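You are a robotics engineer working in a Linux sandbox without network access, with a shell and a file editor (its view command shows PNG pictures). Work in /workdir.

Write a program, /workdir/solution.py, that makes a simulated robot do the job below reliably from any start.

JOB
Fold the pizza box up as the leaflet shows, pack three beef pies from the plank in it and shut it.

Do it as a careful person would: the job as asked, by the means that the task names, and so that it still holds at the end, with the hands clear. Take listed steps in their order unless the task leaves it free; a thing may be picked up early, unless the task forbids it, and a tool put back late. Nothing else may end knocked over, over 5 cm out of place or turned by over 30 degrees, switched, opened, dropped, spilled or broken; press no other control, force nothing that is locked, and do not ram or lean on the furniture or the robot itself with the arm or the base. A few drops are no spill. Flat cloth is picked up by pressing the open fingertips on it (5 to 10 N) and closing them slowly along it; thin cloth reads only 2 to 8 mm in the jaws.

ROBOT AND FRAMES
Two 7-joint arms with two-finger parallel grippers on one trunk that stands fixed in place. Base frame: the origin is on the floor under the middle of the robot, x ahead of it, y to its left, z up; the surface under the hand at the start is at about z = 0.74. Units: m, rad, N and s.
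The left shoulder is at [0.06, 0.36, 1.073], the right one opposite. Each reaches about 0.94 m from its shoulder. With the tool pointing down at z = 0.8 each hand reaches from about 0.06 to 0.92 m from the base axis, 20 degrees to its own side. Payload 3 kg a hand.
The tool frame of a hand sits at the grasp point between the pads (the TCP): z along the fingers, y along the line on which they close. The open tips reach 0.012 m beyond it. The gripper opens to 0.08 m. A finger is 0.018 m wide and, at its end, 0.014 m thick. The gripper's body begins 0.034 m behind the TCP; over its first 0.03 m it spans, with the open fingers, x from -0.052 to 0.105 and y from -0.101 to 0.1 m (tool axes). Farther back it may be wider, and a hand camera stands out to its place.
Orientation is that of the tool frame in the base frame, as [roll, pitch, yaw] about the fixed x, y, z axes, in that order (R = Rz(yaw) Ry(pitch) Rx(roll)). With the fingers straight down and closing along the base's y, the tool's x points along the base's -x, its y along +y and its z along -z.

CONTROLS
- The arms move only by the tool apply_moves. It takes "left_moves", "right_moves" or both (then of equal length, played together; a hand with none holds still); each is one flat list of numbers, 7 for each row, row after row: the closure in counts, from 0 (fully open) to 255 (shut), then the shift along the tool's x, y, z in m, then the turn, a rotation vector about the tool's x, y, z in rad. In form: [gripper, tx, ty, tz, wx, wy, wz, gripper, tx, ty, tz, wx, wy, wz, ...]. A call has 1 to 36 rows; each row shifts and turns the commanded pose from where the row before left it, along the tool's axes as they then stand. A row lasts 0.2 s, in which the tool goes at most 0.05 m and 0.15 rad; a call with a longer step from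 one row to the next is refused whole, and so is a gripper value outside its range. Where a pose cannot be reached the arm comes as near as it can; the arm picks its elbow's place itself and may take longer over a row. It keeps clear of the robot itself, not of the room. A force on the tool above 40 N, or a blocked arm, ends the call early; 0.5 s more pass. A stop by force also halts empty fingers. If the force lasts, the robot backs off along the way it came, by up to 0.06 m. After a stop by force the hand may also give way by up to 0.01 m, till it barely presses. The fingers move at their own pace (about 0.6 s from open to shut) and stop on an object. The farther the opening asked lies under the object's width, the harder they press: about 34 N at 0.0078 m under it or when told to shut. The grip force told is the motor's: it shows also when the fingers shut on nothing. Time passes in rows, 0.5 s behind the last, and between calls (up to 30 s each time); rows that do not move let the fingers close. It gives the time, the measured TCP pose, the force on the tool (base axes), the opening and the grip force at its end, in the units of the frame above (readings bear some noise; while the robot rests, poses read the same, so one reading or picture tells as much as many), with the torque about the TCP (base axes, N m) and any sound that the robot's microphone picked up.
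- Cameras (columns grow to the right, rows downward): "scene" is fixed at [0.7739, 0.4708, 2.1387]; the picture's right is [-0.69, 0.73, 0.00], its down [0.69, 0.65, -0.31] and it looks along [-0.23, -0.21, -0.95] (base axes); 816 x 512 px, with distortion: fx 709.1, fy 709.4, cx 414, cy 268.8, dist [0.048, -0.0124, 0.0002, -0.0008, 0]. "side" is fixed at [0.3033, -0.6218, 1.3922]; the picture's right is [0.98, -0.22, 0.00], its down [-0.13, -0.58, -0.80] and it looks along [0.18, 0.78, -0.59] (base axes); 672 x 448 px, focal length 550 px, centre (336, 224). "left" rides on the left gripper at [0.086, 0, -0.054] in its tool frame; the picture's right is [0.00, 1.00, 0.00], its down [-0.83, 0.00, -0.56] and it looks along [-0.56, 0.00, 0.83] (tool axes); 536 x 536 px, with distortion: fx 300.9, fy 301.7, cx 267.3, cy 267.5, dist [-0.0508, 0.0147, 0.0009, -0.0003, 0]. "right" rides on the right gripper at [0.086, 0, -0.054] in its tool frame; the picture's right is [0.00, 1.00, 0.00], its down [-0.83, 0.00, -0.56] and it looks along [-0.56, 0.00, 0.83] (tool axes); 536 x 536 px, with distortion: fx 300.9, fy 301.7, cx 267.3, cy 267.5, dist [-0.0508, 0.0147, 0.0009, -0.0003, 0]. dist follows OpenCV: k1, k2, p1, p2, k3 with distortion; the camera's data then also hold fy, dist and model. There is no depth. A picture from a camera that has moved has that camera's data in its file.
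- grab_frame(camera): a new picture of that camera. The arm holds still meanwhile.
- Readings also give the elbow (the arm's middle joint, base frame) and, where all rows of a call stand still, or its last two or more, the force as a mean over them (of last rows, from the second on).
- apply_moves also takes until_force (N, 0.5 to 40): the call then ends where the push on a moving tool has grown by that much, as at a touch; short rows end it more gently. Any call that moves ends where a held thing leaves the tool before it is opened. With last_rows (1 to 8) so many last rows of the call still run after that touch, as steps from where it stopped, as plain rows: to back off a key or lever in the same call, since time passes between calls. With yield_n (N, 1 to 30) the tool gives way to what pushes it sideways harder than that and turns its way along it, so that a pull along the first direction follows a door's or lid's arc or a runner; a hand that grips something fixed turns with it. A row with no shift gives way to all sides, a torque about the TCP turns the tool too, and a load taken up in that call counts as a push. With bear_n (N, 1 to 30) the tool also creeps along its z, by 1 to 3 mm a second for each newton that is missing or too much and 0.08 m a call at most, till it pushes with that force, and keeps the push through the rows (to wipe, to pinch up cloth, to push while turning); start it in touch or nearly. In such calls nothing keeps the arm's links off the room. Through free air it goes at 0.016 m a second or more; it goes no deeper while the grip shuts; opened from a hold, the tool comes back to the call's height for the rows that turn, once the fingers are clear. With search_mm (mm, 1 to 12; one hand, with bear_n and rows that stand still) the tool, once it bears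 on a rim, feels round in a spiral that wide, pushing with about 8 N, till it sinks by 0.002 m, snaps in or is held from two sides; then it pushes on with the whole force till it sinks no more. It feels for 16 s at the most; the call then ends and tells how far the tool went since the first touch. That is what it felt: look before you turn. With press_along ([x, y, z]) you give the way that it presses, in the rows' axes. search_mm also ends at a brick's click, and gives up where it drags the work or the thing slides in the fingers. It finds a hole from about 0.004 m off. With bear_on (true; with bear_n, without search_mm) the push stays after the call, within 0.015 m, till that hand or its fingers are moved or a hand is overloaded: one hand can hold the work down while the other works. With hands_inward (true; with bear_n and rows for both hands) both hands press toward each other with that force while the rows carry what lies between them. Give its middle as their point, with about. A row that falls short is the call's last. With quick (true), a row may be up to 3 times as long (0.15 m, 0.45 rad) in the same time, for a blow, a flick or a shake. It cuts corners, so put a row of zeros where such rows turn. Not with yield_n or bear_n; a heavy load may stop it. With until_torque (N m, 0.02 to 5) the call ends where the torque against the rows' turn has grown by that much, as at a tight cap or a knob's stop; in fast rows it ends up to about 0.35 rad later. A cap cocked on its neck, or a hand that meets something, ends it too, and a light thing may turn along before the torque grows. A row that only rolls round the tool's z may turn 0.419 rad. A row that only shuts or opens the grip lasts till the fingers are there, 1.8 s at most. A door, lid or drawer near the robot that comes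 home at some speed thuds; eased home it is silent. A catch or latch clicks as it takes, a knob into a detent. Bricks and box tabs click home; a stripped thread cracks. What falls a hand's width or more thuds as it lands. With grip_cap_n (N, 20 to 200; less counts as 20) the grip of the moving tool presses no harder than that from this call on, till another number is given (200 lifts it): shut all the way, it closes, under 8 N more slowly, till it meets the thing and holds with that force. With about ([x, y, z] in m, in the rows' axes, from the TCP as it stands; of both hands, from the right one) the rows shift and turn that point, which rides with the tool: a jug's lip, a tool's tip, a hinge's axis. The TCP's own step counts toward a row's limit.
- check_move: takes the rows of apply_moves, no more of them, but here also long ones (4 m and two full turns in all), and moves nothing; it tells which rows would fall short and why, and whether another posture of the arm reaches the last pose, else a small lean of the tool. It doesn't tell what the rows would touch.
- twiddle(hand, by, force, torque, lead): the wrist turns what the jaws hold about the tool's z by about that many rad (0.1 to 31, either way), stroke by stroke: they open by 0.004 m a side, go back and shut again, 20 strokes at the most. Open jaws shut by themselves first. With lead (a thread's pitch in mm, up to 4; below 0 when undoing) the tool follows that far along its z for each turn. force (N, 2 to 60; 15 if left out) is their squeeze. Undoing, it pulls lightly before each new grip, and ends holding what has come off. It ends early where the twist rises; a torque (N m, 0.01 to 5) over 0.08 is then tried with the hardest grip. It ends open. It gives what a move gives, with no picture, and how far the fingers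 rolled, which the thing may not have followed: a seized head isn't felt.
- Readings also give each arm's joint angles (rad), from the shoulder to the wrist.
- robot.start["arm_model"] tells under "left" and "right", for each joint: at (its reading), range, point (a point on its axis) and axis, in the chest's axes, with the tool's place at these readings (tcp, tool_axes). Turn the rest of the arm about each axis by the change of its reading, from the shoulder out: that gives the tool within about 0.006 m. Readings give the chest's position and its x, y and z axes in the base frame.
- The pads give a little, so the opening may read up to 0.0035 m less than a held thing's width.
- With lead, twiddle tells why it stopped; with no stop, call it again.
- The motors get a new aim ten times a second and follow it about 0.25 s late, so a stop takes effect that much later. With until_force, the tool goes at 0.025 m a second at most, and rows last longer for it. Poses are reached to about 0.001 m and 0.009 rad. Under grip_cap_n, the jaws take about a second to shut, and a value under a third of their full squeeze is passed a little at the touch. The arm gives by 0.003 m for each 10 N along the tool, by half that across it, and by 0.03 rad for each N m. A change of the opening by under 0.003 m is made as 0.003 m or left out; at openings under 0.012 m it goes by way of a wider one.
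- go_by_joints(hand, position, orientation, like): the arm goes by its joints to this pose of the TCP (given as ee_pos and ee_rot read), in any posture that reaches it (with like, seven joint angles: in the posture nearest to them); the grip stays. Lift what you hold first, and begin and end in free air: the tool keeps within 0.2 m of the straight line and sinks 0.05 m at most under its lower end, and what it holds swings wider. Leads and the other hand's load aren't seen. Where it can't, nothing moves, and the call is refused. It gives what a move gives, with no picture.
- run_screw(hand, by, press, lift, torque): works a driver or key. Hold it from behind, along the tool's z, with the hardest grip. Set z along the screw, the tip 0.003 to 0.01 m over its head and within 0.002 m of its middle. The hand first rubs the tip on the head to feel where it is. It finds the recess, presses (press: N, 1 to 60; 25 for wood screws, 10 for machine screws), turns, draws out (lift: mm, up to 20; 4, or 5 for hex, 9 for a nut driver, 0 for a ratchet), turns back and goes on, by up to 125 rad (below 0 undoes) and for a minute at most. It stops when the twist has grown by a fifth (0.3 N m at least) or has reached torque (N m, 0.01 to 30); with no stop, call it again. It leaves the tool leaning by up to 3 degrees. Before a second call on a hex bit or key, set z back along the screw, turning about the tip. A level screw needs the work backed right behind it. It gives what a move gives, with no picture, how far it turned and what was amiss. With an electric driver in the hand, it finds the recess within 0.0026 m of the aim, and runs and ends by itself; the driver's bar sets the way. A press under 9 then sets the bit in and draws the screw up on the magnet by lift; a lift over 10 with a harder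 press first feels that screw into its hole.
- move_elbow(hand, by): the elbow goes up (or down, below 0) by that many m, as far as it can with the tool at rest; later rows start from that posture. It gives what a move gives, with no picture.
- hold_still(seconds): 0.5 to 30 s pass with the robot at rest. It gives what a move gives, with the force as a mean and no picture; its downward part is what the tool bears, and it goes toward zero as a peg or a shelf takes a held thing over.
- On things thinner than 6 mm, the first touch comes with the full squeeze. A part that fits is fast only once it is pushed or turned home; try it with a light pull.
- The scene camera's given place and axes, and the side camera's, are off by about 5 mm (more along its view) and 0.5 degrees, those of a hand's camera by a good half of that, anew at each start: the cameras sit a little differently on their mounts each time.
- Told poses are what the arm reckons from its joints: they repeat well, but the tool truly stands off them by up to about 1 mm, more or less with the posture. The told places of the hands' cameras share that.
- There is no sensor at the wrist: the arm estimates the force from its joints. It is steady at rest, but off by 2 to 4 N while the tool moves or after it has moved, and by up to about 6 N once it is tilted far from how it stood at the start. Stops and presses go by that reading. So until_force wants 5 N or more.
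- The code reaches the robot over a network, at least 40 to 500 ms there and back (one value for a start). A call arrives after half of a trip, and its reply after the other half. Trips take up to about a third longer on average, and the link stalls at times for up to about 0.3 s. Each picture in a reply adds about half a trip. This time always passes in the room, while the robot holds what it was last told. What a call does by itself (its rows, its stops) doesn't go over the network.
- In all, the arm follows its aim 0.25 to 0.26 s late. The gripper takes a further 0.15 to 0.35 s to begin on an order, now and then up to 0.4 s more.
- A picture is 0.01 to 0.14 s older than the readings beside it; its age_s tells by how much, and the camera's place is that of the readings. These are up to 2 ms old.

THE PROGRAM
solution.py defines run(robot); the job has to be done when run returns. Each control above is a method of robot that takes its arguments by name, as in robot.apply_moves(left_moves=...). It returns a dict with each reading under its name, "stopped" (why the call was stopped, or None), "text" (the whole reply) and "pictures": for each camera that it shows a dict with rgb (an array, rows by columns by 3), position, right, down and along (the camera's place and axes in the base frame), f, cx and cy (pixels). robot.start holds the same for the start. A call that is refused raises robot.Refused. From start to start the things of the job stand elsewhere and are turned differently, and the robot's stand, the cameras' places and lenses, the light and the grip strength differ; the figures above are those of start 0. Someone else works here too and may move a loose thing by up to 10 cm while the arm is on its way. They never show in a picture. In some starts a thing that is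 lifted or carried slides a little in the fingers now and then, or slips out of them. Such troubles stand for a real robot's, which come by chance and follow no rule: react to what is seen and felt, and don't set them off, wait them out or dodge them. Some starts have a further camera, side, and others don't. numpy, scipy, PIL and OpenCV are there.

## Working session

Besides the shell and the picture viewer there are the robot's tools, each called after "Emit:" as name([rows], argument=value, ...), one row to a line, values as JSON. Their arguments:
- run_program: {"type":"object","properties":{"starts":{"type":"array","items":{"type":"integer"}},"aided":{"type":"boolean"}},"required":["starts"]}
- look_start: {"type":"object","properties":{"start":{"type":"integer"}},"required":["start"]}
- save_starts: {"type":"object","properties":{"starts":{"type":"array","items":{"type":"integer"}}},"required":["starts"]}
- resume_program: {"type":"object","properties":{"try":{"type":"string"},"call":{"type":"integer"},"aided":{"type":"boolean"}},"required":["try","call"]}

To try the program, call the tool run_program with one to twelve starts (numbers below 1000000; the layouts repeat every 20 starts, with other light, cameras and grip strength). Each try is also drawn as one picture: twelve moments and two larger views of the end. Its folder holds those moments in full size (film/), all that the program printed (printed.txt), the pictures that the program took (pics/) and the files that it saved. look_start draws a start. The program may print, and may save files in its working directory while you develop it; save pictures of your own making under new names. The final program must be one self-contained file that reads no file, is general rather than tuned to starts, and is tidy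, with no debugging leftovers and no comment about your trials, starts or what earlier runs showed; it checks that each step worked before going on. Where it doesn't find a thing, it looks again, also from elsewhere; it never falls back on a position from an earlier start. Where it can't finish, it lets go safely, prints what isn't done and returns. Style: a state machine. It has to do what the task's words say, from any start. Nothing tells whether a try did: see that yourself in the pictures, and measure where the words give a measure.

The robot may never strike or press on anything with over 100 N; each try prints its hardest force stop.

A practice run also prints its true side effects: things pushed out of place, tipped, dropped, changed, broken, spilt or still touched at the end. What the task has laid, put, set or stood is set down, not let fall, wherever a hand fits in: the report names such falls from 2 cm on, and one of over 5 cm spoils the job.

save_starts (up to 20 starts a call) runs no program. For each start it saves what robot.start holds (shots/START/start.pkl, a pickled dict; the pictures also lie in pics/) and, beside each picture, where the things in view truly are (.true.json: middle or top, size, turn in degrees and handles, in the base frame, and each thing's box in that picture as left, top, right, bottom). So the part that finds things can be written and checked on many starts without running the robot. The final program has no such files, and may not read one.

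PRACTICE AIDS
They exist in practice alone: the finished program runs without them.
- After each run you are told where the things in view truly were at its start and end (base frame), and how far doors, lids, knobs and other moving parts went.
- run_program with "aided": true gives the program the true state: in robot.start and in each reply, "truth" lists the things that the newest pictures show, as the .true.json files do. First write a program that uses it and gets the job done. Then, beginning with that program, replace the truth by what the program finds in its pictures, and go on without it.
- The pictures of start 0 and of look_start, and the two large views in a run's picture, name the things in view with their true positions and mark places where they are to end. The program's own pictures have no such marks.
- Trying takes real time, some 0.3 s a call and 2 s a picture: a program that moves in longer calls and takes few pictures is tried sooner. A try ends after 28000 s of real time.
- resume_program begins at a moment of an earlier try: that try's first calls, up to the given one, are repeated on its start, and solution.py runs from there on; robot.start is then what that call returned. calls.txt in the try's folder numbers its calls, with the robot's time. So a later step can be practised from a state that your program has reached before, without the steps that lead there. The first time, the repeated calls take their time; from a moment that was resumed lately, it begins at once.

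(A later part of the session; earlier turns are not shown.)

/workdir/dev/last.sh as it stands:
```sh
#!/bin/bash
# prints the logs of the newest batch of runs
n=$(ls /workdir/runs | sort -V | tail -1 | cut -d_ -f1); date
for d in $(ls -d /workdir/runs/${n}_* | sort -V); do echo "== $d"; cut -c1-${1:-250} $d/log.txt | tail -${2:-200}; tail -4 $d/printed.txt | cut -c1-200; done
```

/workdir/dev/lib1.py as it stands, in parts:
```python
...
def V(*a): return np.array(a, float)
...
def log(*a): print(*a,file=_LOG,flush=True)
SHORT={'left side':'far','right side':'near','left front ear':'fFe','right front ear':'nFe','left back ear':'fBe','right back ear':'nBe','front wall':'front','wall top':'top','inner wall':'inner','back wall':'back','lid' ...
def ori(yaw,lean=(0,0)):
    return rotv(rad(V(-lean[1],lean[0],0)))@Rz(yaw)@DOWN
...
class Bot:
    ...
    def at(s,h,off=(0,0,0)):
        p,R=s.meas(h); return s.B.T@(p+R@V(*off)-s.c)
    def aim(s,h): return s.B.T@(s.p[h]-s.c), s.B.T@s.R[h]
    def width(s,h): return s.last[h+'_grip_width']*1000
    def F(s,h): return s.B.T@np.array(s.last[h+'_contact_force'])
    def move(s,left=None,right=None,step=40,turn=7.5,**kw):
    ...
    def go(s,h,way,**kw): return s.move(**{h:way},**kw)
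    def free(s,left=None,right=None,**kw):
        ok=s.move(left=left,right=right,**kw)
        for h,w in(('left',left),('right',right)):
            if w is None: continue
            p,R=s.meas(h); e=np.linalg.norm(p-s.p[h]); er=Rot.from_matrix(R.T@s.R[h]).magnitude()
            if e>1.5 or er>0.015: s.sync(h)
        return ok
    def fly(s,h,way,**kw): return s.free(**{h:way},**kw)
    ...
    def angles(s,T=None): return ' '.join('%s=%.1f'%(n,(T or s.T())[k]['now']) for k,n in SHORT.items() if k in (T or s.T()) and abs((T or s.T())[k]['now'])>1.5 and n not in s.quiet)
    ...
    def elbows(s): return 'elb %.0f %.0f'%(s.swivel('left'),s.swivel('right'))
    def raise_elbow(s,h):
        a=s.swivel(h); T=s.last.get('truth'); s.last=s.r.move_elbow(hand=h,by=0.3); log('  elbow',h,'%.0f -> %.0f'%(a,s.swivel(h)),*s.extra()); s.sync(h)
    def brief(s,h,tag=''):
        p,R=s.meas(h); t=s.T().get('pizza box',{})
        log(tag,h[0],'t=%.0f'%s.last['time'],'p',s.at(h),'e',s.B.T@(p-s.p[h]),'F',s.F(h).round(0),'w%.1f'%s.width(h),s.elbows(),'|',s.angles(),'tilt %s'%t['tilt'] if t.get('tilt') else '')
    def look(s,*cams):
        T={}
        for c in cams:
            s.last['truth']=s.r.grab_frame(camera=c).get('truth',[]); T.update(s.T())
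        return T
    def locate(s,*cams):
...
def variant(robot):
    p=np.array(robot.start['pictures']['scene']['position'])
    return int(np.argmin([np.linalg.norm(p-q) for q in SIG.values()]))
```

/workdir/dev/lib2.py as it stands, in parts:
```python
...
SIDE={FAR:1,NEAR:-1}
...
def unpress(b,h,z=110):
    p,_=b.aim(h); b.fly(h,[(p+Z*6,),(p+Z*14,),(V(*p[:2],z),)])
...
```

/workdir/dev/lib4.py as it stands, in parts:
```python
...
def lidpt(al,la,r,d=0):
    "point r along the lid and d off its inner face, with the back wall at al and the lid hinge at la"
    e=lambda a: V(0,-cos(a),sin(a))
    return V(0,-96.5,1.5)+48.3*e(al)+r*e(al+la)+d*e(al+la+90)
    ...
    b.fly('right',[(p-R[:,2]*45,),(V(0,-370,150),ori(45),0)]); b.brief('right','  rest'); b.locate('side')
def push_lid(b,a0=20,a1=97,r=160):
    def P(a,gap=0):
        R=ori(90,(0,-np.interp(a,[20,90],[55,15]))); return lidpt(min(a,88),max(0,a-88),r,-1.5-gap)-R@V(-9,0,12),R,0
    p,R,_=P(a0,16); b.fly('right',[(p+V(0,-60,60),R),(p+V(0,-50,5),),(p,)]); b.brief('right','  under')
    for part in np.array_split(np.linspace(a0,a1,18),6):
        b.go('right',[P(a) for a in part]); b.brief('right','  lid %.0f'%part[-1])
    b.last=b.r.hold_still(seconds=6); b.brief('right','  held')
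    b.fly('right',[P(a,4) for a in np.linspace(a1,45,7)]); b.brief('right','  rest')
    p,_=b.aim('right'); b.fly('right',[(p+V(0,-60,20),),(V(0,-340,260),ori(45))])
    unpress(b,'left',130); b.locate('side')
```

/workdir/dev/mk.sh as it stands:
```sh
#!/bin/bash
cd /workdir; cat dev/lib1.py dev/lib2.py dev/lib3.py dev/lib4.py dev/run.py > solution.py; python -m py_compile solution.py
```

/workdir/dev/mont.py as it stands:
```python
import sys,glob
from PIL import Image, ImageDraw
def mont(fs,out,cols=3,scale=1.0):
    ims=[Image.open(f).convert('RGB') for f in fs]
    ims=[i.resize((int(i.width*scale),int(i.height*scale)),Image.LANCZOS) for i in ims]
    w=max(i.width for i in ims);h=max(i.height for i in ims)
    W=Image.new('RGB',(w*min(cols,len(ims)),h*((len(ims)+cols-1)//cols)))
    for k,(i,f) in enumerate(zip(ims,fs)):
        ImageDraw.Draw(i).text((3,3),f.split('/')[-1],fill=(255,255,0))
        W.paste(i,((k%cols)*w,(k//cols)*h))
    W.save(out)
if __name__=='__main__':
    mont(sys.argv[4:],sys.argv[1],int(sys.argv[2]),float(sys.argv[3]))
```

```bash
cd /workdir; dev/last.sh
```

```text
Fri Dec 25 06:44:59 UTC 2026
== /workdir/runs/042_start13
box [456.  122.9] 3.1 
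down t=199 l x4.5 z0.6 F[-1. -3. -2.] r x4.0 z0.7 F[-1.  0.  1.]  [0.456, 0.123, 0.741]
lifted t=201 l x1.2 z4.4 F[12. -3. -2.] r x0.9 z3.0 F[-13.   0.  -0.]  [0.454, 0.123, 0.743]
13 t=203 l x1.1 z6.6 F[32. -4.  0.] r x0.3 z6.5 F[-34.   1.  -0.] fW=9.1 nW=8.6 [0.452, 0.124, 0.741]
21 t=204 l x0.7 z10.0 F[30. -3. -0.] r x-1.1 z9.9 F[-33.   1.  -1.] fW=14.2 nW=13.7 [0.452, 0.124, 0.742]
top t=205 l x-5.7 z25.4 F[20. -1.  8.] r x-7.4 z24.3 F[-23.  -3.   8.] fW=38.1 nW=35.8 [0.454, 0.123, 0.741]
rest t=206 l x8.1 z11.3 F[-2. -0.  1.] r x7.8 z12.2 F[ 1.  1. -0.] fW=15.3 nW=14.0 [0.456, 0.123, 0.741]
  wing 36 l t=209 p [ 131.6 -238.7   26.2] e [6.2 1.3 2.3] F [ 9. -4.  1.] w40.3 elb 83 35 | fW=35.0 nW=28.8 
  wing 36 r t=209 p [-129.2 -240.    23.6] e [-3.8 -0.  -0.3] F [-13.  -0.   0.] w40.1 elb 83 35 | fW=35.0 nW=28.8 
  wing 56 l t=210 p [ 123.1 -238.8   36.2] e [6.6 1.2 4.3] F [ 8. -1.  5.] w40.3 elb 90 31 | fW=55.5 nW=45.5 
  wing 56 r t=210 p [-120.9 -240.3   32.6] e [-4.4 -0.3  0.7] F [-15.  -2.   2.] w40.1 elb 90 31 | fW=55.5 nW=45.5 
  wing 75 l t=211 p [ 108.9 -239.4   39.7] e [4.1 0.6 2.2] F [ 5. -3. -1.] w40.3 elb 94 27 | fW=87.5 nW=61.2 
  wing 75 r t=211 p [-106.7 -240.    38.5] e [-1.9  0.   1. ] F [-9.  0.  1.] w40.1 elb 94 27 | fW=87.5 nW=61.2 
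  wing 95 l t=212 p [ 100.2 -239.    39.5] e [4.4 1.  0.4] F [ 5. -2. -1.] w40.3 elb 96 26 | fW=105.5 nW=76.6 
  wing 95 r t=212 p [ -96.9 -239.6   39.7] e [-1.1  0.4  0.6] F [-8.  0.  3.] w40.1 elb 96 26 | fW=105.5 nW=76.6 
box [461.4 123.2] 3.3 fW=51.7 nW=36.3
  elbow left 80 -> 41 left hand out of reach, approached as far as the arm can: row 1
box [461.4 123.2] 3.3 fW=51.7 nW=36.3
press l t=224 p [  -0.3 -179.7   15.5] e [-0.3  0.3  8.6] F [-6.  4. 19.] w79.9 elb 92 -166 | fW=51.7 nW=36.3 
  down r t=227 p [   0.5 -378.1   13.6] e [0.2 0.5 0.5] F [-2.  1.  1.] w20.2 elb 92 -181 | fW=51.7 nW=36.3 
  preload r t=228 p [   1.1 -374.8   14.8] e [ 0.8 -6.2 -0.8] F [ -1. -16.  -1.] w19.9 elb 92 -177 | fW=51.7 nW=36.3 flap=1.9 
  top r t=231 p [   0.9 -365.5   38.4] e [ 0.6 -7.3  1.9] F [ -3. -21.   8.] w19.9 elb 92 -174 | fW=51.7 nW=36.3 flap=38.4 
  rest r t=232 p [  -0.4 -380.1   23.9] e [-0.7  0.5 -0.4] F [ 0.  1. -0.] w20.2 elb 92 -175 | fW=51.7 nW=36.3 flap=14.7 
  bend 68 r t=235 p [  -0.1 -351.8   36. ] e [-0.1 -1.2  0.3] F [ 1. -6.  2.] w19.9 elb 92 -209 | fW=51.7 nW=36.3 flap=68.4 
  bend 118 r t=237 p [   0.1 -325.6   36.2] e [ 0.1 -1.1  1. ] F [ 0. -5.  3.] w19.9 elb 91 -207 | fW=51.7 nW=36.3 flap=120.2 
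  bend 168 r t=239 p [   0.2 -312.    18.2] e [0.2 0.  1.7] F [-0. -5.  5.] w20.2 elb 91 -210 | fW=51.7 nW=36.2 flap=172.0 
  rest r t=248 p [  -0.7 -353.9   69.9] e [-0.7  0.6 -0.1] F [-0.  0.  0.] w20.2 elb 92 -200 | fW=51.7 nW=36.2 flap=101.8 
  elbow left 85 -> 64 left hand out of reach, approached as far as the arm can: row 1
  elbow right -200 -> -70 right hand out of reach, approached as far as the arm can: row 1
box [462.4 123.7] 3.4 flap=101.8
press l t=258 p [ 1.4 14.5 16.2] e [ 1.4 -0.5  5.1] F [-6. -1. 12.] w79.9 elb 59 -79 | flap=101.8 
  pinch r t=261 p [  -0.7 -324.7   25.2] e [-0.7 -0.  -0.1] F [-1.  3. -0.] w2.6 elb 58 -139 | flap=97.5 
  lid 15 r t=263 p [  -0.3 -313.6   84.9] e [-0.3 -0.2 -0.7] F [-0. -0. -3.] w2.6 elb 58 -130 | lid=7.6 flap=88.9 
  lid 32 r t=264 p [  -0.3 -281.9  143.4] e [-0.3 -0.2 -0.4] F [-1.  2. -5.] w2.6 elb 58 -106 | lid=12.2 flap=85.1 
  lid 48 r t=266 p [  -0.2 -234.5  189.6] e [-0.2 -0.3 -0.6] F [ 1. -1. -4.] w2.6 elb 58 -118 | lid=12.3 flap=85.7 
  down r t=269 p [  -0.4 -299.4  108.2] e [-0.4 -0.2 -0.8] F [-0. -0.  0.] w2.6 elb 58 -169 | lid=3.3 flap=98.1 
  rest r t=273 p [  -0.4 -369.5  150. ] e [-0.4  0.5  0. ] F [-1.  2. -0.] w0.0 elb 58 -275 | back=8.6 flap=97.6 
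box [463.  123.6] 3.5 back=8.6 flap=97.6
  under r t=277 p [  -0.5 -314.9   55.2] e [0. 0. 0.] F [-0. -4.  4.] w0.0 elb 58 -326 | lid=-2.2 flap=140.5 
  lid 29 r t=278 p [  -0.1 -292.1  102.3] e [-0.1  2.1  0.1] F [-1. -3.  2.] w0.0 elb 58 -323 | flap=102.3 
  lid 43 r t=280 p [  -0.  -264.8  143.9] e [-0.   0.7 -0.5] F [ 0. -2.  2.] w0.0 elb 58 -305 | flap=101.9 
  lid 56 r t=281 p [  -0.5 -226.3  179. ] e [-0.5  1.4  0.3] F [ 1. -1.  1.] w0.0 elb 58 -279 | back=10.8 flap=101.9 
  lid 70 r t=283 p [   0.4 -183.2  203.3] e [ 0.4 -0.   0.1] F [-0. -1.  2.] w0.0 elb 58 -250 | back=10.8 
  lid 83 r t=284 p [   0.  -133.8  216.3] e [ 0.   0.5 -0.4] F [-0. -1.  1.] w0.0 elb 58 -220 | back=10.8 
  lid 97 r t=285 p [ -0.1 -91.8 218.2] e [-0.1  0.2  0.2] F [ 0. -2.  1.] w0.0 elb 58 -203 | back=10.8 
  held r t=292 p [ -0.1 -91.9 218.2] e [-0.1  0.1  0.2] F [ 0. -1.  1.] w0.0 elb 58 -203 | back=10.8 
  rest r t=294 p [   0.3 -261.1  147.5] e [ 0.3  1.2 -0.6] F [-0. -1.  2.] w0.0 elb 58 -302 | flap=101.9 
box [463.  124.6] 3.5 back=10.8 flap=101.9
```

```bash
cd /workdir; grep -n -E " (21[3-9]|22[0-2]|25[0-5]|27[2-6])\.[0-9] s" runs/042_start13/calls.txt | cut -d: -f2; ls runs/042_start13/film runs/042_start13/pics | tr '\n' ' '
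```

```text
131 214.3 s apply_moves
132 214.3 s grab_frame
133 215.9 s apply_moves
134 217.2 s move_elbow
135 220.5 s apply_moves
136 220.5 s grab_frame
137 222.1 s apply_moves
152 250.3 s move_elbow
153 251.9 s move_elbow
154 255.1 s apply_moves
155 255.2 s grab_frame
166 273.4 s apply_moves
167 273.7 s grab_frame
runs/042_start13/film: 00_184s.png 01_195s.png 02_206s.png 03_206s.png 04_220s.png 05_232s.png 06_245s.png 07_259s.png 08_273s.png 09_273s.png 10_292s.png 11_299s.png  runs/042_start13/pics: 149_side.json 149_side.png 167_side.json 167_side.png 172_side.json 172_side.png 193_side.json 193_side.png 207_side.json 207_side.png 220_side.json 220_side.png 
```

View /workdir/runs/042_start13/film.png

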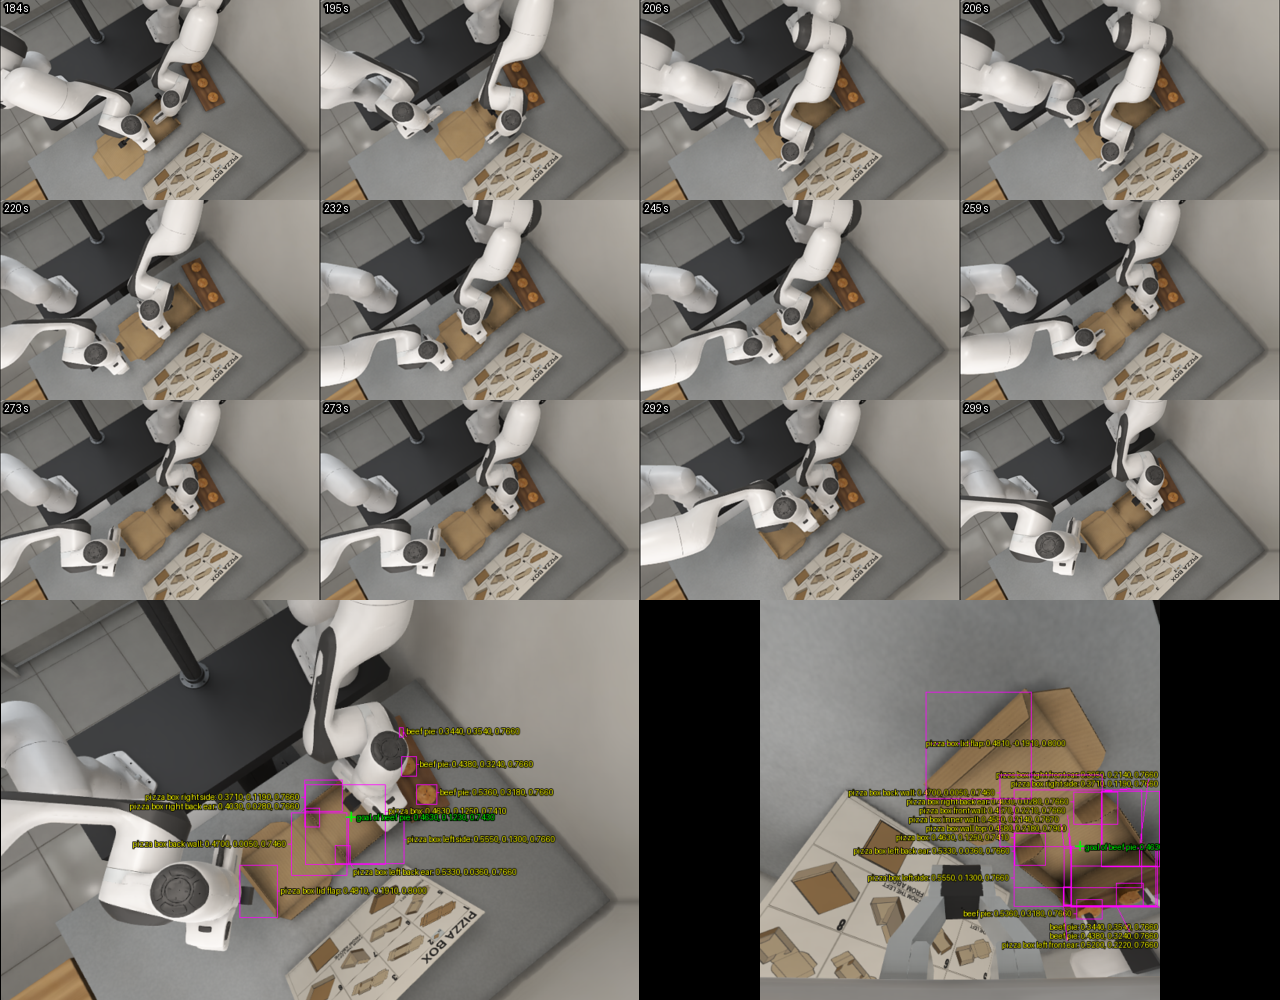

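```bash
cd /workdir; python - <<'E'
s=open('dev/lib4.py').read()
s=s[:s.index('def push_lid')]+'''def push_lid(b,a0,a1=110,lean=20):
    R=ori(90,(0,-lean))
    def P(a,gap=0):
        k=np.interp(a,[10,45],[11,22]); al=min(a,90)
        r=183.2 if a<90-lean else 183.2-k
        la=max(0,a-90)+np.interp(a,[20,40],[0,8])*(a<90)+8*(a>=90)
        p=lidpt(al,la,r,-1.5)+V(0,-gap,0)
        return p-R@V(-9,0,12-(k if a<90-lean else 0)),R,0
    p,R,_=P(a0-1,14); b.fly('right',[(p+V(0,-30,60),R),(p+V(0,-20,0),),(p,)]); b.brief('right','  under')
    for part in np.array_split(np.linspace(a0,a1-8,18),6):
        b.go('right',[P(a) for a in part]); b.brief('right','  lid %.0f'%part[-1])
    b.last=b.r.hold_still(seconds=6); b.brief('right','  held')
    b.fly('right',[P(a,4) for a in np.linspace(a1-8,42,7)]); b.brief('right','  rest')
    p,_=b.aim('right'); b.fly('right',[(p+V(0,-60,20),),(V(0,-360,260),ori(45))])
    unpress(b,'left',130); b.locate('side')
def pies(b,ws=(53,53,53)):
    T=b.r.grab_frame(camera='scene')['truth']+b.r.grab_frame(camera='side')['truth']+b.r.grab_frame(camera='left')['truth']
    P=[]
    for t in T:
        if t['name']=='beef pie' and all(np.linalg.norm(V(*t['centre'])*1000-p)>10 for p in P): P.append(V(*t['centre'])*1000)
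    log(P)
    for p,(u,v,yaw),w in zip(P,((36,25,0),(-36,25,0),(0,-37,-90)),ws):
        q=b.B.T@(p-b.c)
        b.fly('left',[(V(*q[:2],120),ori(0),76),(V(*q[:2],50),),(V(*q[:2],30),)]); b.brief('left','at pie')
        b.go('left',[(None,None,w)]*4); b.brief('left','  gripped'); log('  grip',b.last['left_gripper_force'])
        b.go('left',[(V(*q[:2],40),),(V(*q[:2],85),),(None,),(None,),(None,)]); log('  grip',b.last['left_gripper_force'],b.last['left_contact_force'])
        b.go('left',[(V(u,v,85),ori(yaw)),(V(u,v,30),),(V(u,v,21),)]); b.brief('left','  down')
        b.go('left',[(None,None,66)]*4); b.fly('left',(V(u,v,120),))
    b.locate('side')
'''
open('dev/lib4.py','w').write(s)
E
cat > dev/run.py <<'E'
def run(robot):
    b=Bot(robot); b.quiet=['far','near','fFe','nFe','fBe','nBe','front','top','inner','fW','nW']
    b.locate('side'); b.p['left']=b.p['left']-Z*5
    push_lid(b,8.6); pies(b,(53,51,54.5))
E
dev/mk.sh
```

```text
(no output)
```

Emit:
resume_program(try="042_start13", call=167, aided=true)

```text
start 13: the program ran to its end; ended at 335 s after 35 calls; force stops 0; side effects: beef pie was let fall 5 cm into its place; beef pie was let fall 2 cm into its place; picture: runs/043_start13/film.png
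truly, at the start (base frame, m): pizza box middle [0.462, -0.012, 0.741], turned -177.0 degrees; beef pie middle [0.536, 0.318, 0.766], turned -100.0 degrees; pizza box inside top [0.462, -0.014, 0.743], turned -177.0 degrees; beef pie middle [0.344, 0.354, 0.766], turned -20.0 degrees; beef pie middle [0.438, 0.324, 0.766], turned -60.0 degrees; plank middle [0.439, 0.33, 0.746], turned 80.0 degrees; pizza box right side middle [0.347, -0.018, 0.741], turned to 0.0 degrees (shut 90.0, open 0.0); pizza box back wall middle [0.468, -0.133, 0.741], turned to -0.0 degrees (shut 90.0, open 0.0); pizza box right back ear middle [0.353, -0.138, 0.741], turned to 0.0 degrees (shut 90.0, open 0.0); pizza box front wall middle [0.456, 0.108, 0.741], turned to -0.0 degrees (shut 90.0, open 0.0); pizza box right front ear middle [0.341, 0.104, 0.741], turned to -0.0 degrees (shut 90.0, open 0.0); pizza box left side middle [0.578, -0.007, 0.741], turned to 0.0 degrees (shut 90.0, open 0.0); pizza box wall top middle [0.455, 0.136, 0.741], turned to -0.0 degrees (shut 90.0, open 0.0); pizza box left back ear middle [0.584, -0.127, 0.741], turned to 0.0 degrees (shut 90.0, open 0.0); pizza box inner wall middle [0.453, 0.162, 0.741], turned to 0.0 degrees (shut 90.0, open 0.0); pizza box lid middle [0.474, -0.248, 0.741], turned to 0.0 degrees (shut 90.0, open 0.0)
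truly, at the end (base frame, m): pizza box middle [0.462, 0.126, 0.741], turned -177.0 degrees; beef pie middle [0.426, 0.149, 0.757], turned -20.0 degrees; pizza box inside top [0.463, 0.124, 0.743], turned -177.0 degrees; beef pie middle [0.427, 0.25, 0.76], turned -101.0 degrees; beef pie middle [0.536, 0.322, 0.766], turned -99.0 degrees; pizza box right back ear middle [0.403, 0.029, 0.766], turned to 90.0 degrees (shut 90.0, open 0.0); pizza box left back ear middle [0.533, 0.037, 0.766], turned to 90.3 degrees (shut 90.0, open 0.0); pizza box back wall middle [0.469, 0.011, 0.757], turned to 39.3 degrees (shut 90.0, open 0.0); pizza box right side middle [0.371, 0.12, 0.766], turned to 88.6 degrees (shut 90.0, open 0.0); pizza box left side middle [0.554, 0.131, 0.766], turned to 88.7 degrees (shut 90.0, open 0.0); pizza box lid flap middle [0.477, -0.112, 0.918], turned to 102.2 degrees (shut 90.0, open 0.0); pizza box wall top middle [0.457, 0.219, 0.79], turned to 80.9 degrees (shut 90.0, open 0.0); pizza box inner wall middle [0.457, 0.215, 0.767], turned to 98.1 degrees (shut 90.0, open 0.0); pizza box lid middle [0.474, -0.069, 0.84], turned to 9.0 degrees (shut 90.0, open 0.0); pizza box front wall middle [0.457, 0.222, 0.766], turned to 89.5 degrees (shut 90.0, open 0.0); pizza box right front ear middle [0.394, 0.215, 0.766], turned to 89.9 degrees (shut 90.0, open 0.0)
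truly, parts that move: pizza box right side turns from 90 (shut) to 0 (open) degrees: 0 at the start, 0 to 88.8 on the way, 88.6 at the end; pizza box back wall turns from 90 (shut) to 0 (open) degrees: -0 at the start, -0.2 to 90.5 on the way, 39.3 at the end; pizza box right back ear turns from 90 (shut) to 0 (open) degrees: 0 at the start, 0 to 90.1 on the way, 90 at the end; pizza box front wall turns from 90 (shut) to 0 (open) degrees: -0 at the start, -0 to 89.6 on the way, 89.5 at the end; pizza box right front ear turns from 90 (shut) to 0 (open) degrees: -0 at the start, -0 to 89.9 on the way, 89.9 at the end; pizza box left side turns from 90 (shut) to 0 (open) degrees: 0 at the start, 0 to 88.8 on the way, 88.7 at the end; pizza box wall top turns from 90 (shut) to 0 (open) degrees: -0 at the start, -0 to 81.1 on the way, 80.9 at the end; pizza box left back ear turns from 90 (shut) to 0 (open) degrees: 0 at the start, 0 to 90.4 on the way, 90.3 at the end
```

```bash
cd /workdir; dev/last.sh
```

```text
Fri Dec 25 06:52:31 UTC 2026
== /workdir/runs/043_start13
box [463.  123.6] 3.5 back=8.6 flap=97.6
  under r t=276 p [   0.  -349.4   28.5] e [ 0.  -0.4  0. ] F [-1. -2.  1.] w0.0 elb 58 -319 | lid=-2.2 flap=97.6 
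  lid 20 r t=278 p [   0.9 -324.5   73.3] e [ 0.9 -1.6  0.6] F [ 0. -4.  0.] w0.0 elb 58 -318 | flap=97.6 
  lid 36 r t=279 p [   0.1 -277.8  142.3] e [ 0.1 -0.2 -0.5] F [-0. -3.  1.] w0.0 elb 58 -315 | lid=9.6 flap=97.6 
  lid 53 r t=280 p [   0.8 -222.1  186.7] e [0.8 0.2 0.5] F [ 1. -3.  3.] w0.0 elb 58 -310 | lid=24.4 flap=97.6 
  lid 69 r t=281 p [   0.7 -161.3  211.7] e [ 0.7  0.  -0.6] F [-1. -2.  1.] w0.0 elb 58 -301 | back=54.5 lid=26.7 flap=97.6 
  lid 86 r t=282 p [   0.6 -104.5  218.2] e [ 0.6 -0.1 -0.6] F [-1. -2.  1.] w0.0 elb 58 -292 | back=71.0 lid=25.8 flap=97.6 
  NOTE the left wrist leant on something, up to 12 N
  lid 102 r t=283 p [  1.6 -58.3 210.5] e [ 1.6 -3.   0.5] F [ -2. -13.   5.] w0.0 elb 58 -281 | back=90.5 lid=17.3 flap=102.4 
  held r t=290 p [  1.6 -57.8 210.4] e [ 1.6 -2.5  0.4] F [ -2. -12.   6.] w0.0 elb 57 -281 | back=90.5 lid=17.4 flap=104.4 
  NOTE the left wrist leant on something, up to 9 N
  rest r t=292 p [   0.5 -260.4  161.1] e [ 0.5  0.2 -0.5] F [1. 1. 2.] w0.0 elb 59 -314 | lid=9.2 flap=102.2 
box [462.4 126.4] 3.3 back=39.5 flap=102.2
[array([536., 318., 766.]), array([344., 354., 766.]), array([438., 324., 766.])]
at pie l t=300 p [ 85.1 186.9  31. ] e [ 0.4 -0.1  1. ] F [-3. -2. -1.] w76.1 elb 17 -264 | lid=9.0 flap=102.2 
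  gripped l t=302 p [ 85.  186.9  31. ] e [ 0.3 -0.1  1. ] F [-2. -2. -1.] w53.0 elb 17 -264 | lid=9.0 flap=102.2 
  grip 0.1
  grip 0.1 [-3.2, -2.9, -0.3]
  down l t=306 p [36.3 24.8 21.6] e [ 0.3 -0.2  0.6] F [-2. -1. -1.] w53.0 elb 25 -264 | back=39.5 flap=102.2 
at pie l t=314 p [-105.1  233.9   30.5] e [-0.2 -0.2  0.5] F [-3. -2.  0.] w76.1 elb -202 -264 | lid=9.0 flap=102.2 
  gripped l t=316 p [-104.9  233.7   30.5] e [-0.  -0.4  0.5] F [-3. -2. -0.] w51.6 elb -202 -264 | lid=9.0 flap=102.2 
  grip 0.8
  grip 1.7 [-2.1, -2.9, -0.4]
  down l t=320 p [-35.4  24.7  21.7] e [ 0.6 -0.3  0.7] F [-2. -4. -1.] w51.6 elb -210 -264 | back=39.5 flap=102.2 
at pie l t=325 p [-12.6 198.2  31.4] e [0. 0. 0.] F [-3. -3. -1.] w75.6 elb -178 -264 | lid=9.0 flap=102.2 
  gripped l t=327 p [-12.6 197.9  30.9] e [-0.  -0.3 -0.5] F [-3. -3. -1.] w54.7 elb -179 -264 | lid=9.0 flap=102.2 
  grip 1.0
  grip 0.8 [-3.6, -0.4, -1.8]
  down l t=332 p [ -0.4 -36.6  20.6] e [-0.4  0.4 -0.4] F [-3.  0. -1.] w54.5 elb -128 -264 | back=39.3 flap=102.2 
box [462.4 125.6] 3.3 back=39.3 lid=9.0 flap=102.2
```

```bash
cd /workdir; cat > dev/run.py <<'E'
def run(robot):
    b=Bot(robot); b.quiet=list(SHORT.values()); k=variant(robot)
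    T=b.r.grab_frame(camera='scene')['truth']+b.r.grab_frame(camera='left')['truth']
    P=[]
    for t in T:
        if t['name']=='beef pie' and all(np.linalg.norm(V(*t['centre'])*1000-p)>10 for p in P): P.append(V(*t['centre'])*1000)
    P.sort(key=lambda p:-p[0])
    for p,ws,z in zip(P,((60,56.5,53,49.5,46,42.5),(58,54.5,51,47.5),(59,55.5,52,48.5,45)),(30,30,30) if k==0 else (36,26,26)):
        q=p-b.c
        b.fly('left',[(V(*q[:2],100),ori(0),76)]); b.r.grab_frame(camera='left')
        b.fly('left',[(V(*q[:2],50),),(V(*q[:2],z),)]); out=[]
        for w in ws:
            b.go('left',[(None,None,w)]*4); out.append('%.1f:%.1f/%.1fN'%(w,b.width('left'),b.last['left_gripper_force']))
        f0=b.r.hold_still(seconds=1)['left_contact_force']; b.r.grab_frame(camera='left')
        b.go('left',[(V(*q[:2],z+15),)]); r=b.r.hold_still(seconds=3); log(z,*out,'lifted %.1f/%.1fN'%(r['left_grip_width']*1000,r['left_gripper_force']),f0,r['left_contact_force'])
        b.go('left',[(V(*q[:2],z+1),)]); b.go('left',[(None,None,76)]*4); b.fly('left',(V(*q[:2],100),))
    b.r.grab_frame(camera='left')
E
dev/mk.sh
```

```text
(no output)
```

Emit:
run_program(starts=[13,33], aided=true)

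```text
start 13: the program crashed; ended at 29 s after 24 calls; force stops 0; side effects: pz pie is still touched; picture: runs/044_start13/film.png
truly, at the start (base frame, m): pizza box middle [0.462, -0.012, 0.741], turned -177.0 degrees; beef pie middle [0.536, 0.318, 0.766], turned -100.0 degrees; pizza box inside top [0.462, -0.014, 0.743], turned -177.0 degrees; beef pie middle [0.344, 0.354, 0.766], turned -20.0 degrees; beef pie middle [0.438, 0.324, 0.766], turned -60.0 degrees; plank middle [0.439, 0.33, 0.746], turned 80.0 degrees; pizza box right side middle [0.347, -0.018, 0.741], turned to 0.0 degrees (shut 90.0, open 0.0); pizza box back wall middle [0.468, -0.133, 0.741], turned to -0.0 degrees (shut 90.0, open 0.0); pizza box right back ear middle [0.353, -0.138, 0.741], turned to 0.0 degrees (shut 90.0, open 0.0); pizza box front wall middle [0.456, 0.108, 0.741], turned to -0.0 degrees (shut 90.0, open 0.0); pizza box right front ear middle [0.341, 0.104, 0.741], turned to -0.0 degrees (shut 90.0, open 0.0); pizza box left side middle [0.578, -0.007, 0.741], turned to 0.0 degrees (shut 90.0, open 0.0); pizza box wall top middle [0.455, 0.136, 0.741], turned to -0.0 degrees (shut 90.0, open 0.0); pizza box left back ear middle [0.584, -0.127, 0.741], turned to 0.0 degrees (shut 90.0, open 0.0); pizza box inner wall middle [0.453, 0.162, 0.741], turned to 0.0 degrees (shut 90.0, open 0.0); pizza box lid middle [0.474, -0.248, 0.741], turned to 0.0 degrees (shut 90.0, open 0.0)
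truly, at the end (base frame, m): pizza box middle [0.462, -0.012, 0.741], turned -177.0 degrees; beef pie middle [0.537, 0.318, 0.766], turned -104.0 degrees; pizza box inside top [0.462, -0.014, 0.743], turned -177.0 degrees; beef pie middle [0.344, 0.354, 0.766], turned -20.0 degrees; beef pie middle [0.438, 0.324, 0.766], turned -60.0 degrees; plank middle [0.439, 0.33, 0.746], turned 80.0 degrees; pizza box inner wall middle [0.453, 0.162, 0.741], turned to 0.0 degrees (shut 90.0, open 0.0); pizza box wall top middle [0.455, 0.136, 0.741], turned to -0.0 degrees (shut 90.0, open 0.0); pizza box front wall middle [0.456, 0.108, 0.741], turned to -0.0 degrees (shut 90.0, open 0.0); pizza box right front ear middle [0.341, 0.104, 0.741], turned to -0.0 degrees (shut 90.0, open 0.0); pizza box left front ear middle [0.571, 0.116, 0.741], turned to -0.0 degrees (shut 90.0, open 0.0); pizza box right side middle [0.347, -0.018, 0.741], turned to 0.0 degrees (shut 90.0, open 0.0); pizza box back wall middle [0.468, -0.133, 0.741], turned to -0.0 degrees (shut 90.0, open 0.0); pizza box right back ear middle [0.353, -0.138, 0.741], turned to 0.0 degrees (shut 90.0, open 0.0); pizza box left side middle [0.578, -0.007, 0.741], turned to 0.0 degrees (shut 90.0, open 0.0); pizza box left back ear middle [0.584, -0.127, 0.741], turned to 0.0 degrees (shut 90.0, open 0.0)
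truly, parts that move: pizza box right side turns from 90 (shut) to 0 (open) degrees: 0 at the start, 0 to 0 on the way, 0 at the end; pizza box back wall turns from 90 (shut) to 0 (open) degrees: -0 at the start, -0 to -0 on the way, -0 at the end; pizza box right back ear turns from 90 (shut) to 0 (open) degrees: 0 at the start, 0 to 0 on the way, 0 at the end; pizza box front wall turns from 90 (shut) to 0 (open) degrees: -0 at the start, -0 to -0 on the way, -0 at the end; pizza box right front ear turns from 90 (shut) to 0 (open) degrees: -0 at the start, -0 to -0 on the way, -0 at the end; pizza box left side turns from 90 (shut) to 0 (open) degrees: 0 at the start, 0 to 0 on the way, 0 at the end; pizza box wall top turns from 90 (shut) to 0 (open) degrees: -0 at the start, -0 to -0 on the way, -0 at the end; pizza box left back ear turns from 90 (shut) to 0 (open) degrees: 0 at the start, 0 to 0 on the way, 0 at the end
Traceback (most recent call last):
  File "solution.py", line 346, in run
    b.go('left',[(None,None,w)]*4); out.append('%.1f:%.1f/%.1fN'%(w,b.width('left'),b.last['left_gripper_force']))
    ~~~~^^^^^^^^^^^^^^^^^^^^^^^^^^
  File "solution.py", line 72, in go
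    def go(s,h,way,**kw): return s.move(**{h:way},**kw)
                                 ~~~~~~^^^^^^^^^^^^^^^^
  File "solution.py", line 66, in move
    if s.strict: raise Abort()
                 ^^^^^^^^^^^^^
<run_path>.Abort

start 33: the program crashed; ended at 9 s after 9 calls; force stops 0; side effects: pz pie is still touched; picture: runs/044_start33/film.png
truly, at the start (base frame, m): pizza box middle [0.462, -0.012, 0.741], turned -177.0 degrees; beef pie middle [0.536, 0.319, 0.766], turned -100.0 degrees; pizza box inside top [0.462, -0.014, 0.743], turned -177.0 degrees; beef pie middle [0.343, 0.354, 0.766], turned -20.0 degrees; beef pie middle [0.438, 0.325, 0.766], turned -60.0 degrees; plank middle [0.439, 0.33, 0.746], turned 80.0 degrees; pizza box left side middle [0.578, -0.006, 0.741], turned to 0.0 degrees (shut 90.0, open 0.0); pizza box left back ear middle [0.584, -0.126, 0.741], turned to 0.0 degrees (shut 90.0, open 0.0); box leaflet middle [0.769, -0.042, 0.873], turned -85.0 degrees; pizza box back wall middle [0.468, -0.133, 0.741], turned to -0.0 degrees (shut 90.0, open 0.0); pizza box left front ear middle [0.571, 0.116, 0.741], turned to -0.0 degrees (shut 90.0, open 0.0); pizza box front wall middle [0.456, 0.108, 0.741], turned to -0.0 degrees (shut 90.0, open 0.0); pizza box wall top middle [0.455, 0.136, 0.741], turned to -0.0 degrees (shut 90.0, open 0.0); pizza box right side middle [0.347, -0.018, 0.741], turned to 0.0 degrees (shut 90.0, open 0.0); pizza box inner wall middle [0.453, 0.163, 0.741], turned to 0.0 degrees (shut 90.0, open 0.0); pizza box right back ear middle [0.353, -0.138, 0.741], turned to 0.0 degrees (shut 90.0, open 0.0)
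truly, at the end (base frame, m): pizza box middle [0.462, -0.012, 0.741], turned -177.0 degrees; beef pie middle [0.536, 0.319, 0.766], turned -101.0 degrees; pizza box inside top [0.462, -0.014, 0.743], turned -177.0 degrees; beef pie middle [0.343, 0.354, 0.766], turned -20.0 degrees; beef pie middle [0.438, 0.325, 0.766], turned -60.0 degrees; plank middle [0.439, 0.33, 0.746], turned 80.0 degrees; pizza box inner wall middle [0.453, 0.163, 0.741], turned to 0.0 degrees (shut 90.0, open 0.0); pizza box wall top middle [0.455, 0.136, 0.741], turned to -0.0 degrees (shut 90.0, open 0.0); pizza box left front ear middle [0.571, 0.116, 0.741], turned to -0.0 degrees (shut 90.0, open 0.0); pizza box front wall middle [0.456, 0.108, 0.741], turned to -0.0 degrees (shut 90.0, open 0.0); pizza box left side middle [0.578, -0.006, 0.741], turned to 0.0 degrees (shut 90.0, open 0.0); pizza box right front ear middle [0.341, 0.104, 0.741], turned to -0.0 degrees (shut 90.0, open 0.0); pizza box left back ear middle [0.584, -0.126, 0.741], turned to 0.0 degrees (shut 90.0, open 0.0); box leaflet middle [0.769, -0.042, 0.873], turned -85.0 degrees; pizza box back wall middle [0.468, -0.133, 0.741], turned to -0.0 degrees (shut 90.0, open 0.0); pizza box right side middle [0.347, -0.018, 0.741], turned to 0.0 degrees (shut 90.0, open 0.0)
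truly, parts that move: pizza box left side turns from 90 (shut) to 0 (open) degrees: 0 at the start, 0 to 0 on the way, 0 at the end; pizza box left back ear turns from 90 (shut) to 0 (open) degrees: 0 at the start, 0 to 0 on the way, 0 at the end; pizza box back wall turns from 90 (shut) to 0 (open) degrees: -0 at the start, -0 to -0 on the way, -0 at the end; pizza box left front ear turns from 90 (shut) to 0 (open) degrees: -0 at the start, -0 to -0 on the way, -0 at the end; pizza box front wall turns from 90 (shut) to 0 (open) degrees: -0 at the start, -0 to -0 on the way, -0 at the end; pizza box wall top turns from 90 (shut) to 0 (open) degrees: -0 at the start, -0 to -0 on the way, -0 at the end; pizza box right side turns from 90 (shut) to 0 (open) degrees: 0 at the start, 0 to 0 on the way, 0 at the end; pizza box inner wall turns from 90 (shut) to 0 (open) degrees: 0 at the start, 0 to 0 on the way, 0 at the end
Traceback (most recent call last):
  File "solution.py", line 346, in run
    b.go('left',[(None,None,w)]*4); out.append('%.1f:%.1f/%.1fN'%(w,b.width('left'),b.last['left_gripper_force']))
    ~~~~^^^^^^^^^^^^^^^^^^^^^^^^^^
  File "solution.py", line 72, in go
    def go(s,h,way,**kw): return s.move(**{h:way},**kw)
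                                 ~~~~~~^^^^^^^^^^^^^^^^
  File "solution.py", line 66, in move
    if s.strict: raise Abort()
                 ^^^^^^^^^^^^^
<run_path>.Abort
```

```bash
cd /workdir; dev/last.sh; python dev/mont.py pics/m.png 3 1 $(ls runs/044_start13/pics/*left.png | sed -n '2,3p;8p')
```

```text
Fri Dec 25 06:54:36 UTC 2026
== /workdir/runs/044_start13
30 60.0:60.0/0.0N 56.5:55.9/0.1N 53.0:53.3/0.1N 49.5:49.9/1.2N 46.0:47.0/3.7N 42.5:44.2/6.1N lifted 44.2/6.2N [-2.9, -2.0, 0.2] [-2.7, -0.8, -1.0]
  STOP stopped in row 4 (left hand): the held thing left the tool; the commanded pose is now the 
  at l t=29 p [437.2 323.8  30.2] e [-0.8 -0.2  0.2] F [-1. -2.  1.] w50.9 elb 16 7 |  
  File "solution.py", line 66, in move
    if s.strict: raise Abort()
                 ^^^^^^^^^^^^^
<run_path>.Abort
== /workdir/runs/044_start33
  STOP stopped in row 4 (left hand): the held thing left the tool; the commanded pose is now the 
  at l t=9 p [535.7 318.4  35.3] e [-0.3 -0.6 -0.7] F [-0.  0.  3.] w49.8 elb 11 -4 |  
  File "solution.py", line 66, in move
    if s.strict: raise Abort()
                 ^^^^^^^^^^^^^
<run_path>.Abort
```

View /workdir/pics/m.png

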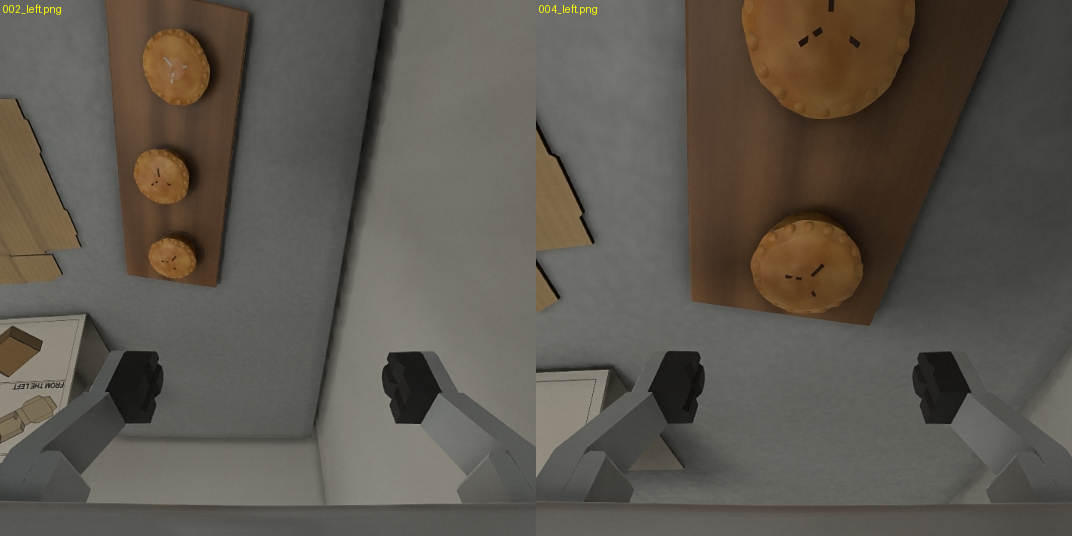

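```bash
cd /workdir; cat >> dev/lib4.py <<'E'
def shut(b,al0,la0,r=152,d=22,lean=4,end=77,sq=3.5):
    R={h:ori(0,(lean*SIDE[h],0)) for h in SIDE}
    T=lambda h,x,al,la,dz=0,d=d: lidpt(al,la,r,d)+V(SIDE[h]*x,0,dz)-R[h]@V(9*SIDE[h],0,12)
    def show(tag):
        T=b.look('side'); t=T.get('pizza box',{})
        log(tag,'t=%.0f'%b.last['time'],*['%s u%.1f F%s'%(h[0],b.at(h,(9*SIDE[h],0,12))[0],b.F(h).round(0)) for h in SIDE],b.elbows(),b.angles(T),(b.B.T@(V(*t['centre'])*1000-b.c)) if t else '',t.get('tilt'))
    b.free(left=(T('left',135,al0,la0,70)+V(0,80,0),R['left'],0),right=(T('right',135,al0,la0,70)+V(0,-60,0),R['right'],0)); b.raise_elbow('right'); b.raise_elbow('left')
    b.free(**{h:[(T(h,135,al0,la0,60),R[h]),(T(h,128,al0,la0,0,d-4),)] for h in SIDE}); show('beside')
    b.move(**{h:[(T(h,x,al0,la0,0,dd),) for x,dd in((118,d-4),(110,d-2),(102,d),(95,d),(90,d),(88.6-sq,d),(88.6-sq,d))] for h in SIDE}); show('squeezed')
    way=[(a,np.interp(a,[al0,90],[la0,22])) for a in np.linspace(al0,90,11)[1:]]+[(90,a) for a in np.linspace(22,end,15)[1:]]
    for part in np.array_split(np.array(way),8):
        b.move(**{h:[(T(h,88.6-sq,a,l,-1),) for a,l in part] for h in SIDE}); show('  %.0f %.0f'%tuple(part[-1]))
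    b.last=b.r.hold_still(seconds=3)
    b.move(**{h:[(T(h,x,90,end),) for x in(90,96,104,115)] for h in SIDE}); show('released')
    b.free(**{h:[(T(h,135,90,end,60),)] for h in SIDE}); show('away')
def press_lid(b):
    b.fly('right',(V(-150,-200,160),ori(0))); b.raise_elbow('left')
    b.fly('left',[(V(0,65,150),ori(0),40),(V(0,65,110),)])
    for z in(90,75,68,64,62,60): b.go('left',[(V(0,65,z),)],step=5); b.brief('left','press %d'%z)
    b.last=b.r.hold_still(seconds=5); b.fly('left',[(V(0,65,80),),(V(0,65,200),)]); b.locate('side','left')
    b.last=b.r.hold_still(seconds=20); b.quiet=(); b.locate('side','left','scene')
E
grep -n -E " 29[0-9]\.[0-9] s" runs/043_start13/calls.txt | cut -d: -f2
cat > dev/run.py <<'E'
def run(robot):
    b=Bot(robot); b.quiet=['far','near','fFe','nFe','fBe','nBe','front','top','inner']
    b.locate('side')
    pies(b,(46.5,46.5,46.5)); shut(b,39.3,9); press_lid(b)
E
dev/mk.sh
```

```text
176 290.0 s hold_still
177 292.3 s apply_moves
178 294.7 s apply_moves
179 296.2 s apply_moves
180 296.3 s grab_frame
181 296.4 s grab_frame
182 296.5 s grab_frame
183 296.6 s grab_frame
```

Emit:
resume_program(try="043_start13", call=179, aided=true)

```text
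start 13: the program crashed; ended at 357 s after 43 calls; force stops 1, the hardest at 40 N; side effects: pz box right dust is still touched; pz box lid is still touched; pz box left dust is still touched; picture: runs/045_start13/film.png
truly, at the start (base frame, m): pizza box middle [0.462, -0.012, 0.741], turned -177.0 degrees; beef pie middle [0.536, 0.318, 0.766], turned -100.0 degrees; pizza box inside top [0.462, -0.014, 0.743], turned -177.0 degrees; beef pie middle [0.344, 0.354, 0.766], turned -20.0 degrees; beef pie middle [0.438, 0.324, 0.766], turned -60.0 degrees; plank middle [0.439, 0.33, 0.746], turned 80.0 degrees; pizza box right side middle [0.347, -0.018, 0.741], turned to 0.0 degrees (shut 90.0, open 0.0); pizza box back wall middle [0.468, -0.133, 0.741], turned to -0.0 degrees (shut 90.0, open 0.0); pizza box right back ear middle [0.353, -0.138, 0.741], turned to 0.0 degrees (shut 90.0, open 0.0); pizza box front wall middle [0.456, 0.108, 0.741], turned to -0.0 degrees (shut 90.0, open 0.0); pizza box right front ear middle [0.341, 0.104, 0.741], turned to -0.0 degrees (shut 90.0, open 0.0); pizza box left side middle [0.578, -0.007, 0.741], turned to 0.0 degrees (shut 90.0, open 0.0); pizza box wall top middle [0.455, 0.136, 0.741], turned to -0.0 degrees (shut 90.0, open 0.0); pizza box left back ear middle [0.584, -0.127, 0.741], turned to 0.0 degrees (shut 90.0, open 0.0); pizza box inner wall middle [0.453, 0.162, 0.741], turned to 0.0 degrees (shut 90.0, open 0.0); pizza box lid middle [0.474, -0.248, 0.741], turned to 0.0 degrees (shut 90.0, open 0.0)
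truly, at the end (base frame, m): pizza box middle [0.461, 0.14, 0.743], turned -171.0 degrees; beef pie middle [0.493, 0.17, 0.759], turned -95.0 degrees; pizza box inside top [0.461, 0.138, 0.745], turned -171.0 degrees; beef pie middle [0.421, 0.159, 0.758], turned -15.0 degrees; beef pie middle [0.467, 0.104, 0.759], turned -145.0 degrees; pizza box left lid wing middle [0.552, 0.122, 0.849], turned to 83.8 degrees (shut 90.0, open 0.0); pizza box right lid wing middle [0.382, 0.094, 0.846], turned to 99.8 degrees (shut 90.0, open 0.0); pizza box lid flap middle [0.454, 0.163, 0.91], turned to 102.0 degrees (shut 90.0, open 0.0); pizza box left side middle [0.552, 0.155, 0.769], turned to 88.6 degrees (shut 90.0, open 0.0); pizza box lid middle [0.467, 0.092, 0.858], turned to 57.4 degrees (shut 90.0, open 0.0); pizza box right side middle [0.371, 0.126, 0.766], turned to 91.2 degrees (shut 90.0, open 0.0); pizza box wall top middle [0.445, 0.232, 0.792], turned to 80.7 degrees (shut 90.0, open 0.0); pizza box left back ear middle [0.539, 0.06, 0.769], turned to 94.2 degrees (shut 90.0, open 0.0); pizza box inner wall middle [0.446, 0.229, 0.769], turned to 98.4 degrees (shut 90.0, open 0.0); pizza box front wall middle [0.445, 0.236, 0.767], turned to 89.5 degrees (shut 90.0, open 0.0); pizza box right back ear middle [0.412, 0.04, 0.765], turned to 93.6 degrees (shut 90.0, open 0.0)
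truly, parts that move: pizza box right side turns from 90 (shut) to 0 (open) degrees: 0 at the start, 0 to 91.2 on the way, 91.2 at the end; pizza box back wall turns from 90 (shut) to 0 (open) degrees: -0 at the start, -0 to 90.5 on the way, 68.3 at the end; pizza box right back ear turns from 90 (shut) to 0 (open) degrees: 0 at the start, 0 to 122.2 on the way, 93.6 at the end; pizza box front wall turns from 90 (shut) to 0 (open) degrees: -0 at the start, -0 to 89.5 on the way, 89.5 at the end; pizza box right front ear turns from 90 (shut) to 0 (open) degrees: -0 at the start, -0 to -0 on the way, -0 at the end; pizza box left side turns from 90 (shut) to 0 (open) degrees: 0 at the start, 0 to 91.7 on the way, 88.6 at the end; pizza box wall top turns from 90 (shut) to 0 (open) degrees: -0 at the start, -0 to 81 on the way, 80.7 at the end; pizza box left back ear turns from 90 (shut) to 0 (open) degrees: 0 at the start, 0 to 123.8 on the way, 94.2 at the end
Traceback (most recent call last):
  File "solution.py", line 358, in run
    pies(b,(46.5,46.5,46.5)); shut(b,39.3,9); press_lid(b)
                              ~~~~^^^^^^^^^^
  File "solution.py", line 345, in shut
    b.move(**{h:[(T(h,88.6-sq,a,l,-1),) for a,l in part] for h in SIDE}); show('  %.0f %.0f'%tuple(part[-1]))
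    ~~~~~~^^^^^^^^^^^^^^^^^^^^^^^^^^^^^^^^^^^^^^^^^^^^^^^^^^^^^^^^^^^^^^
  File "solution.py", line 66, in move
    if s.strict: raise Abort()
                 ^^^^^^^^^^^^^
<run_path>.Abort
```

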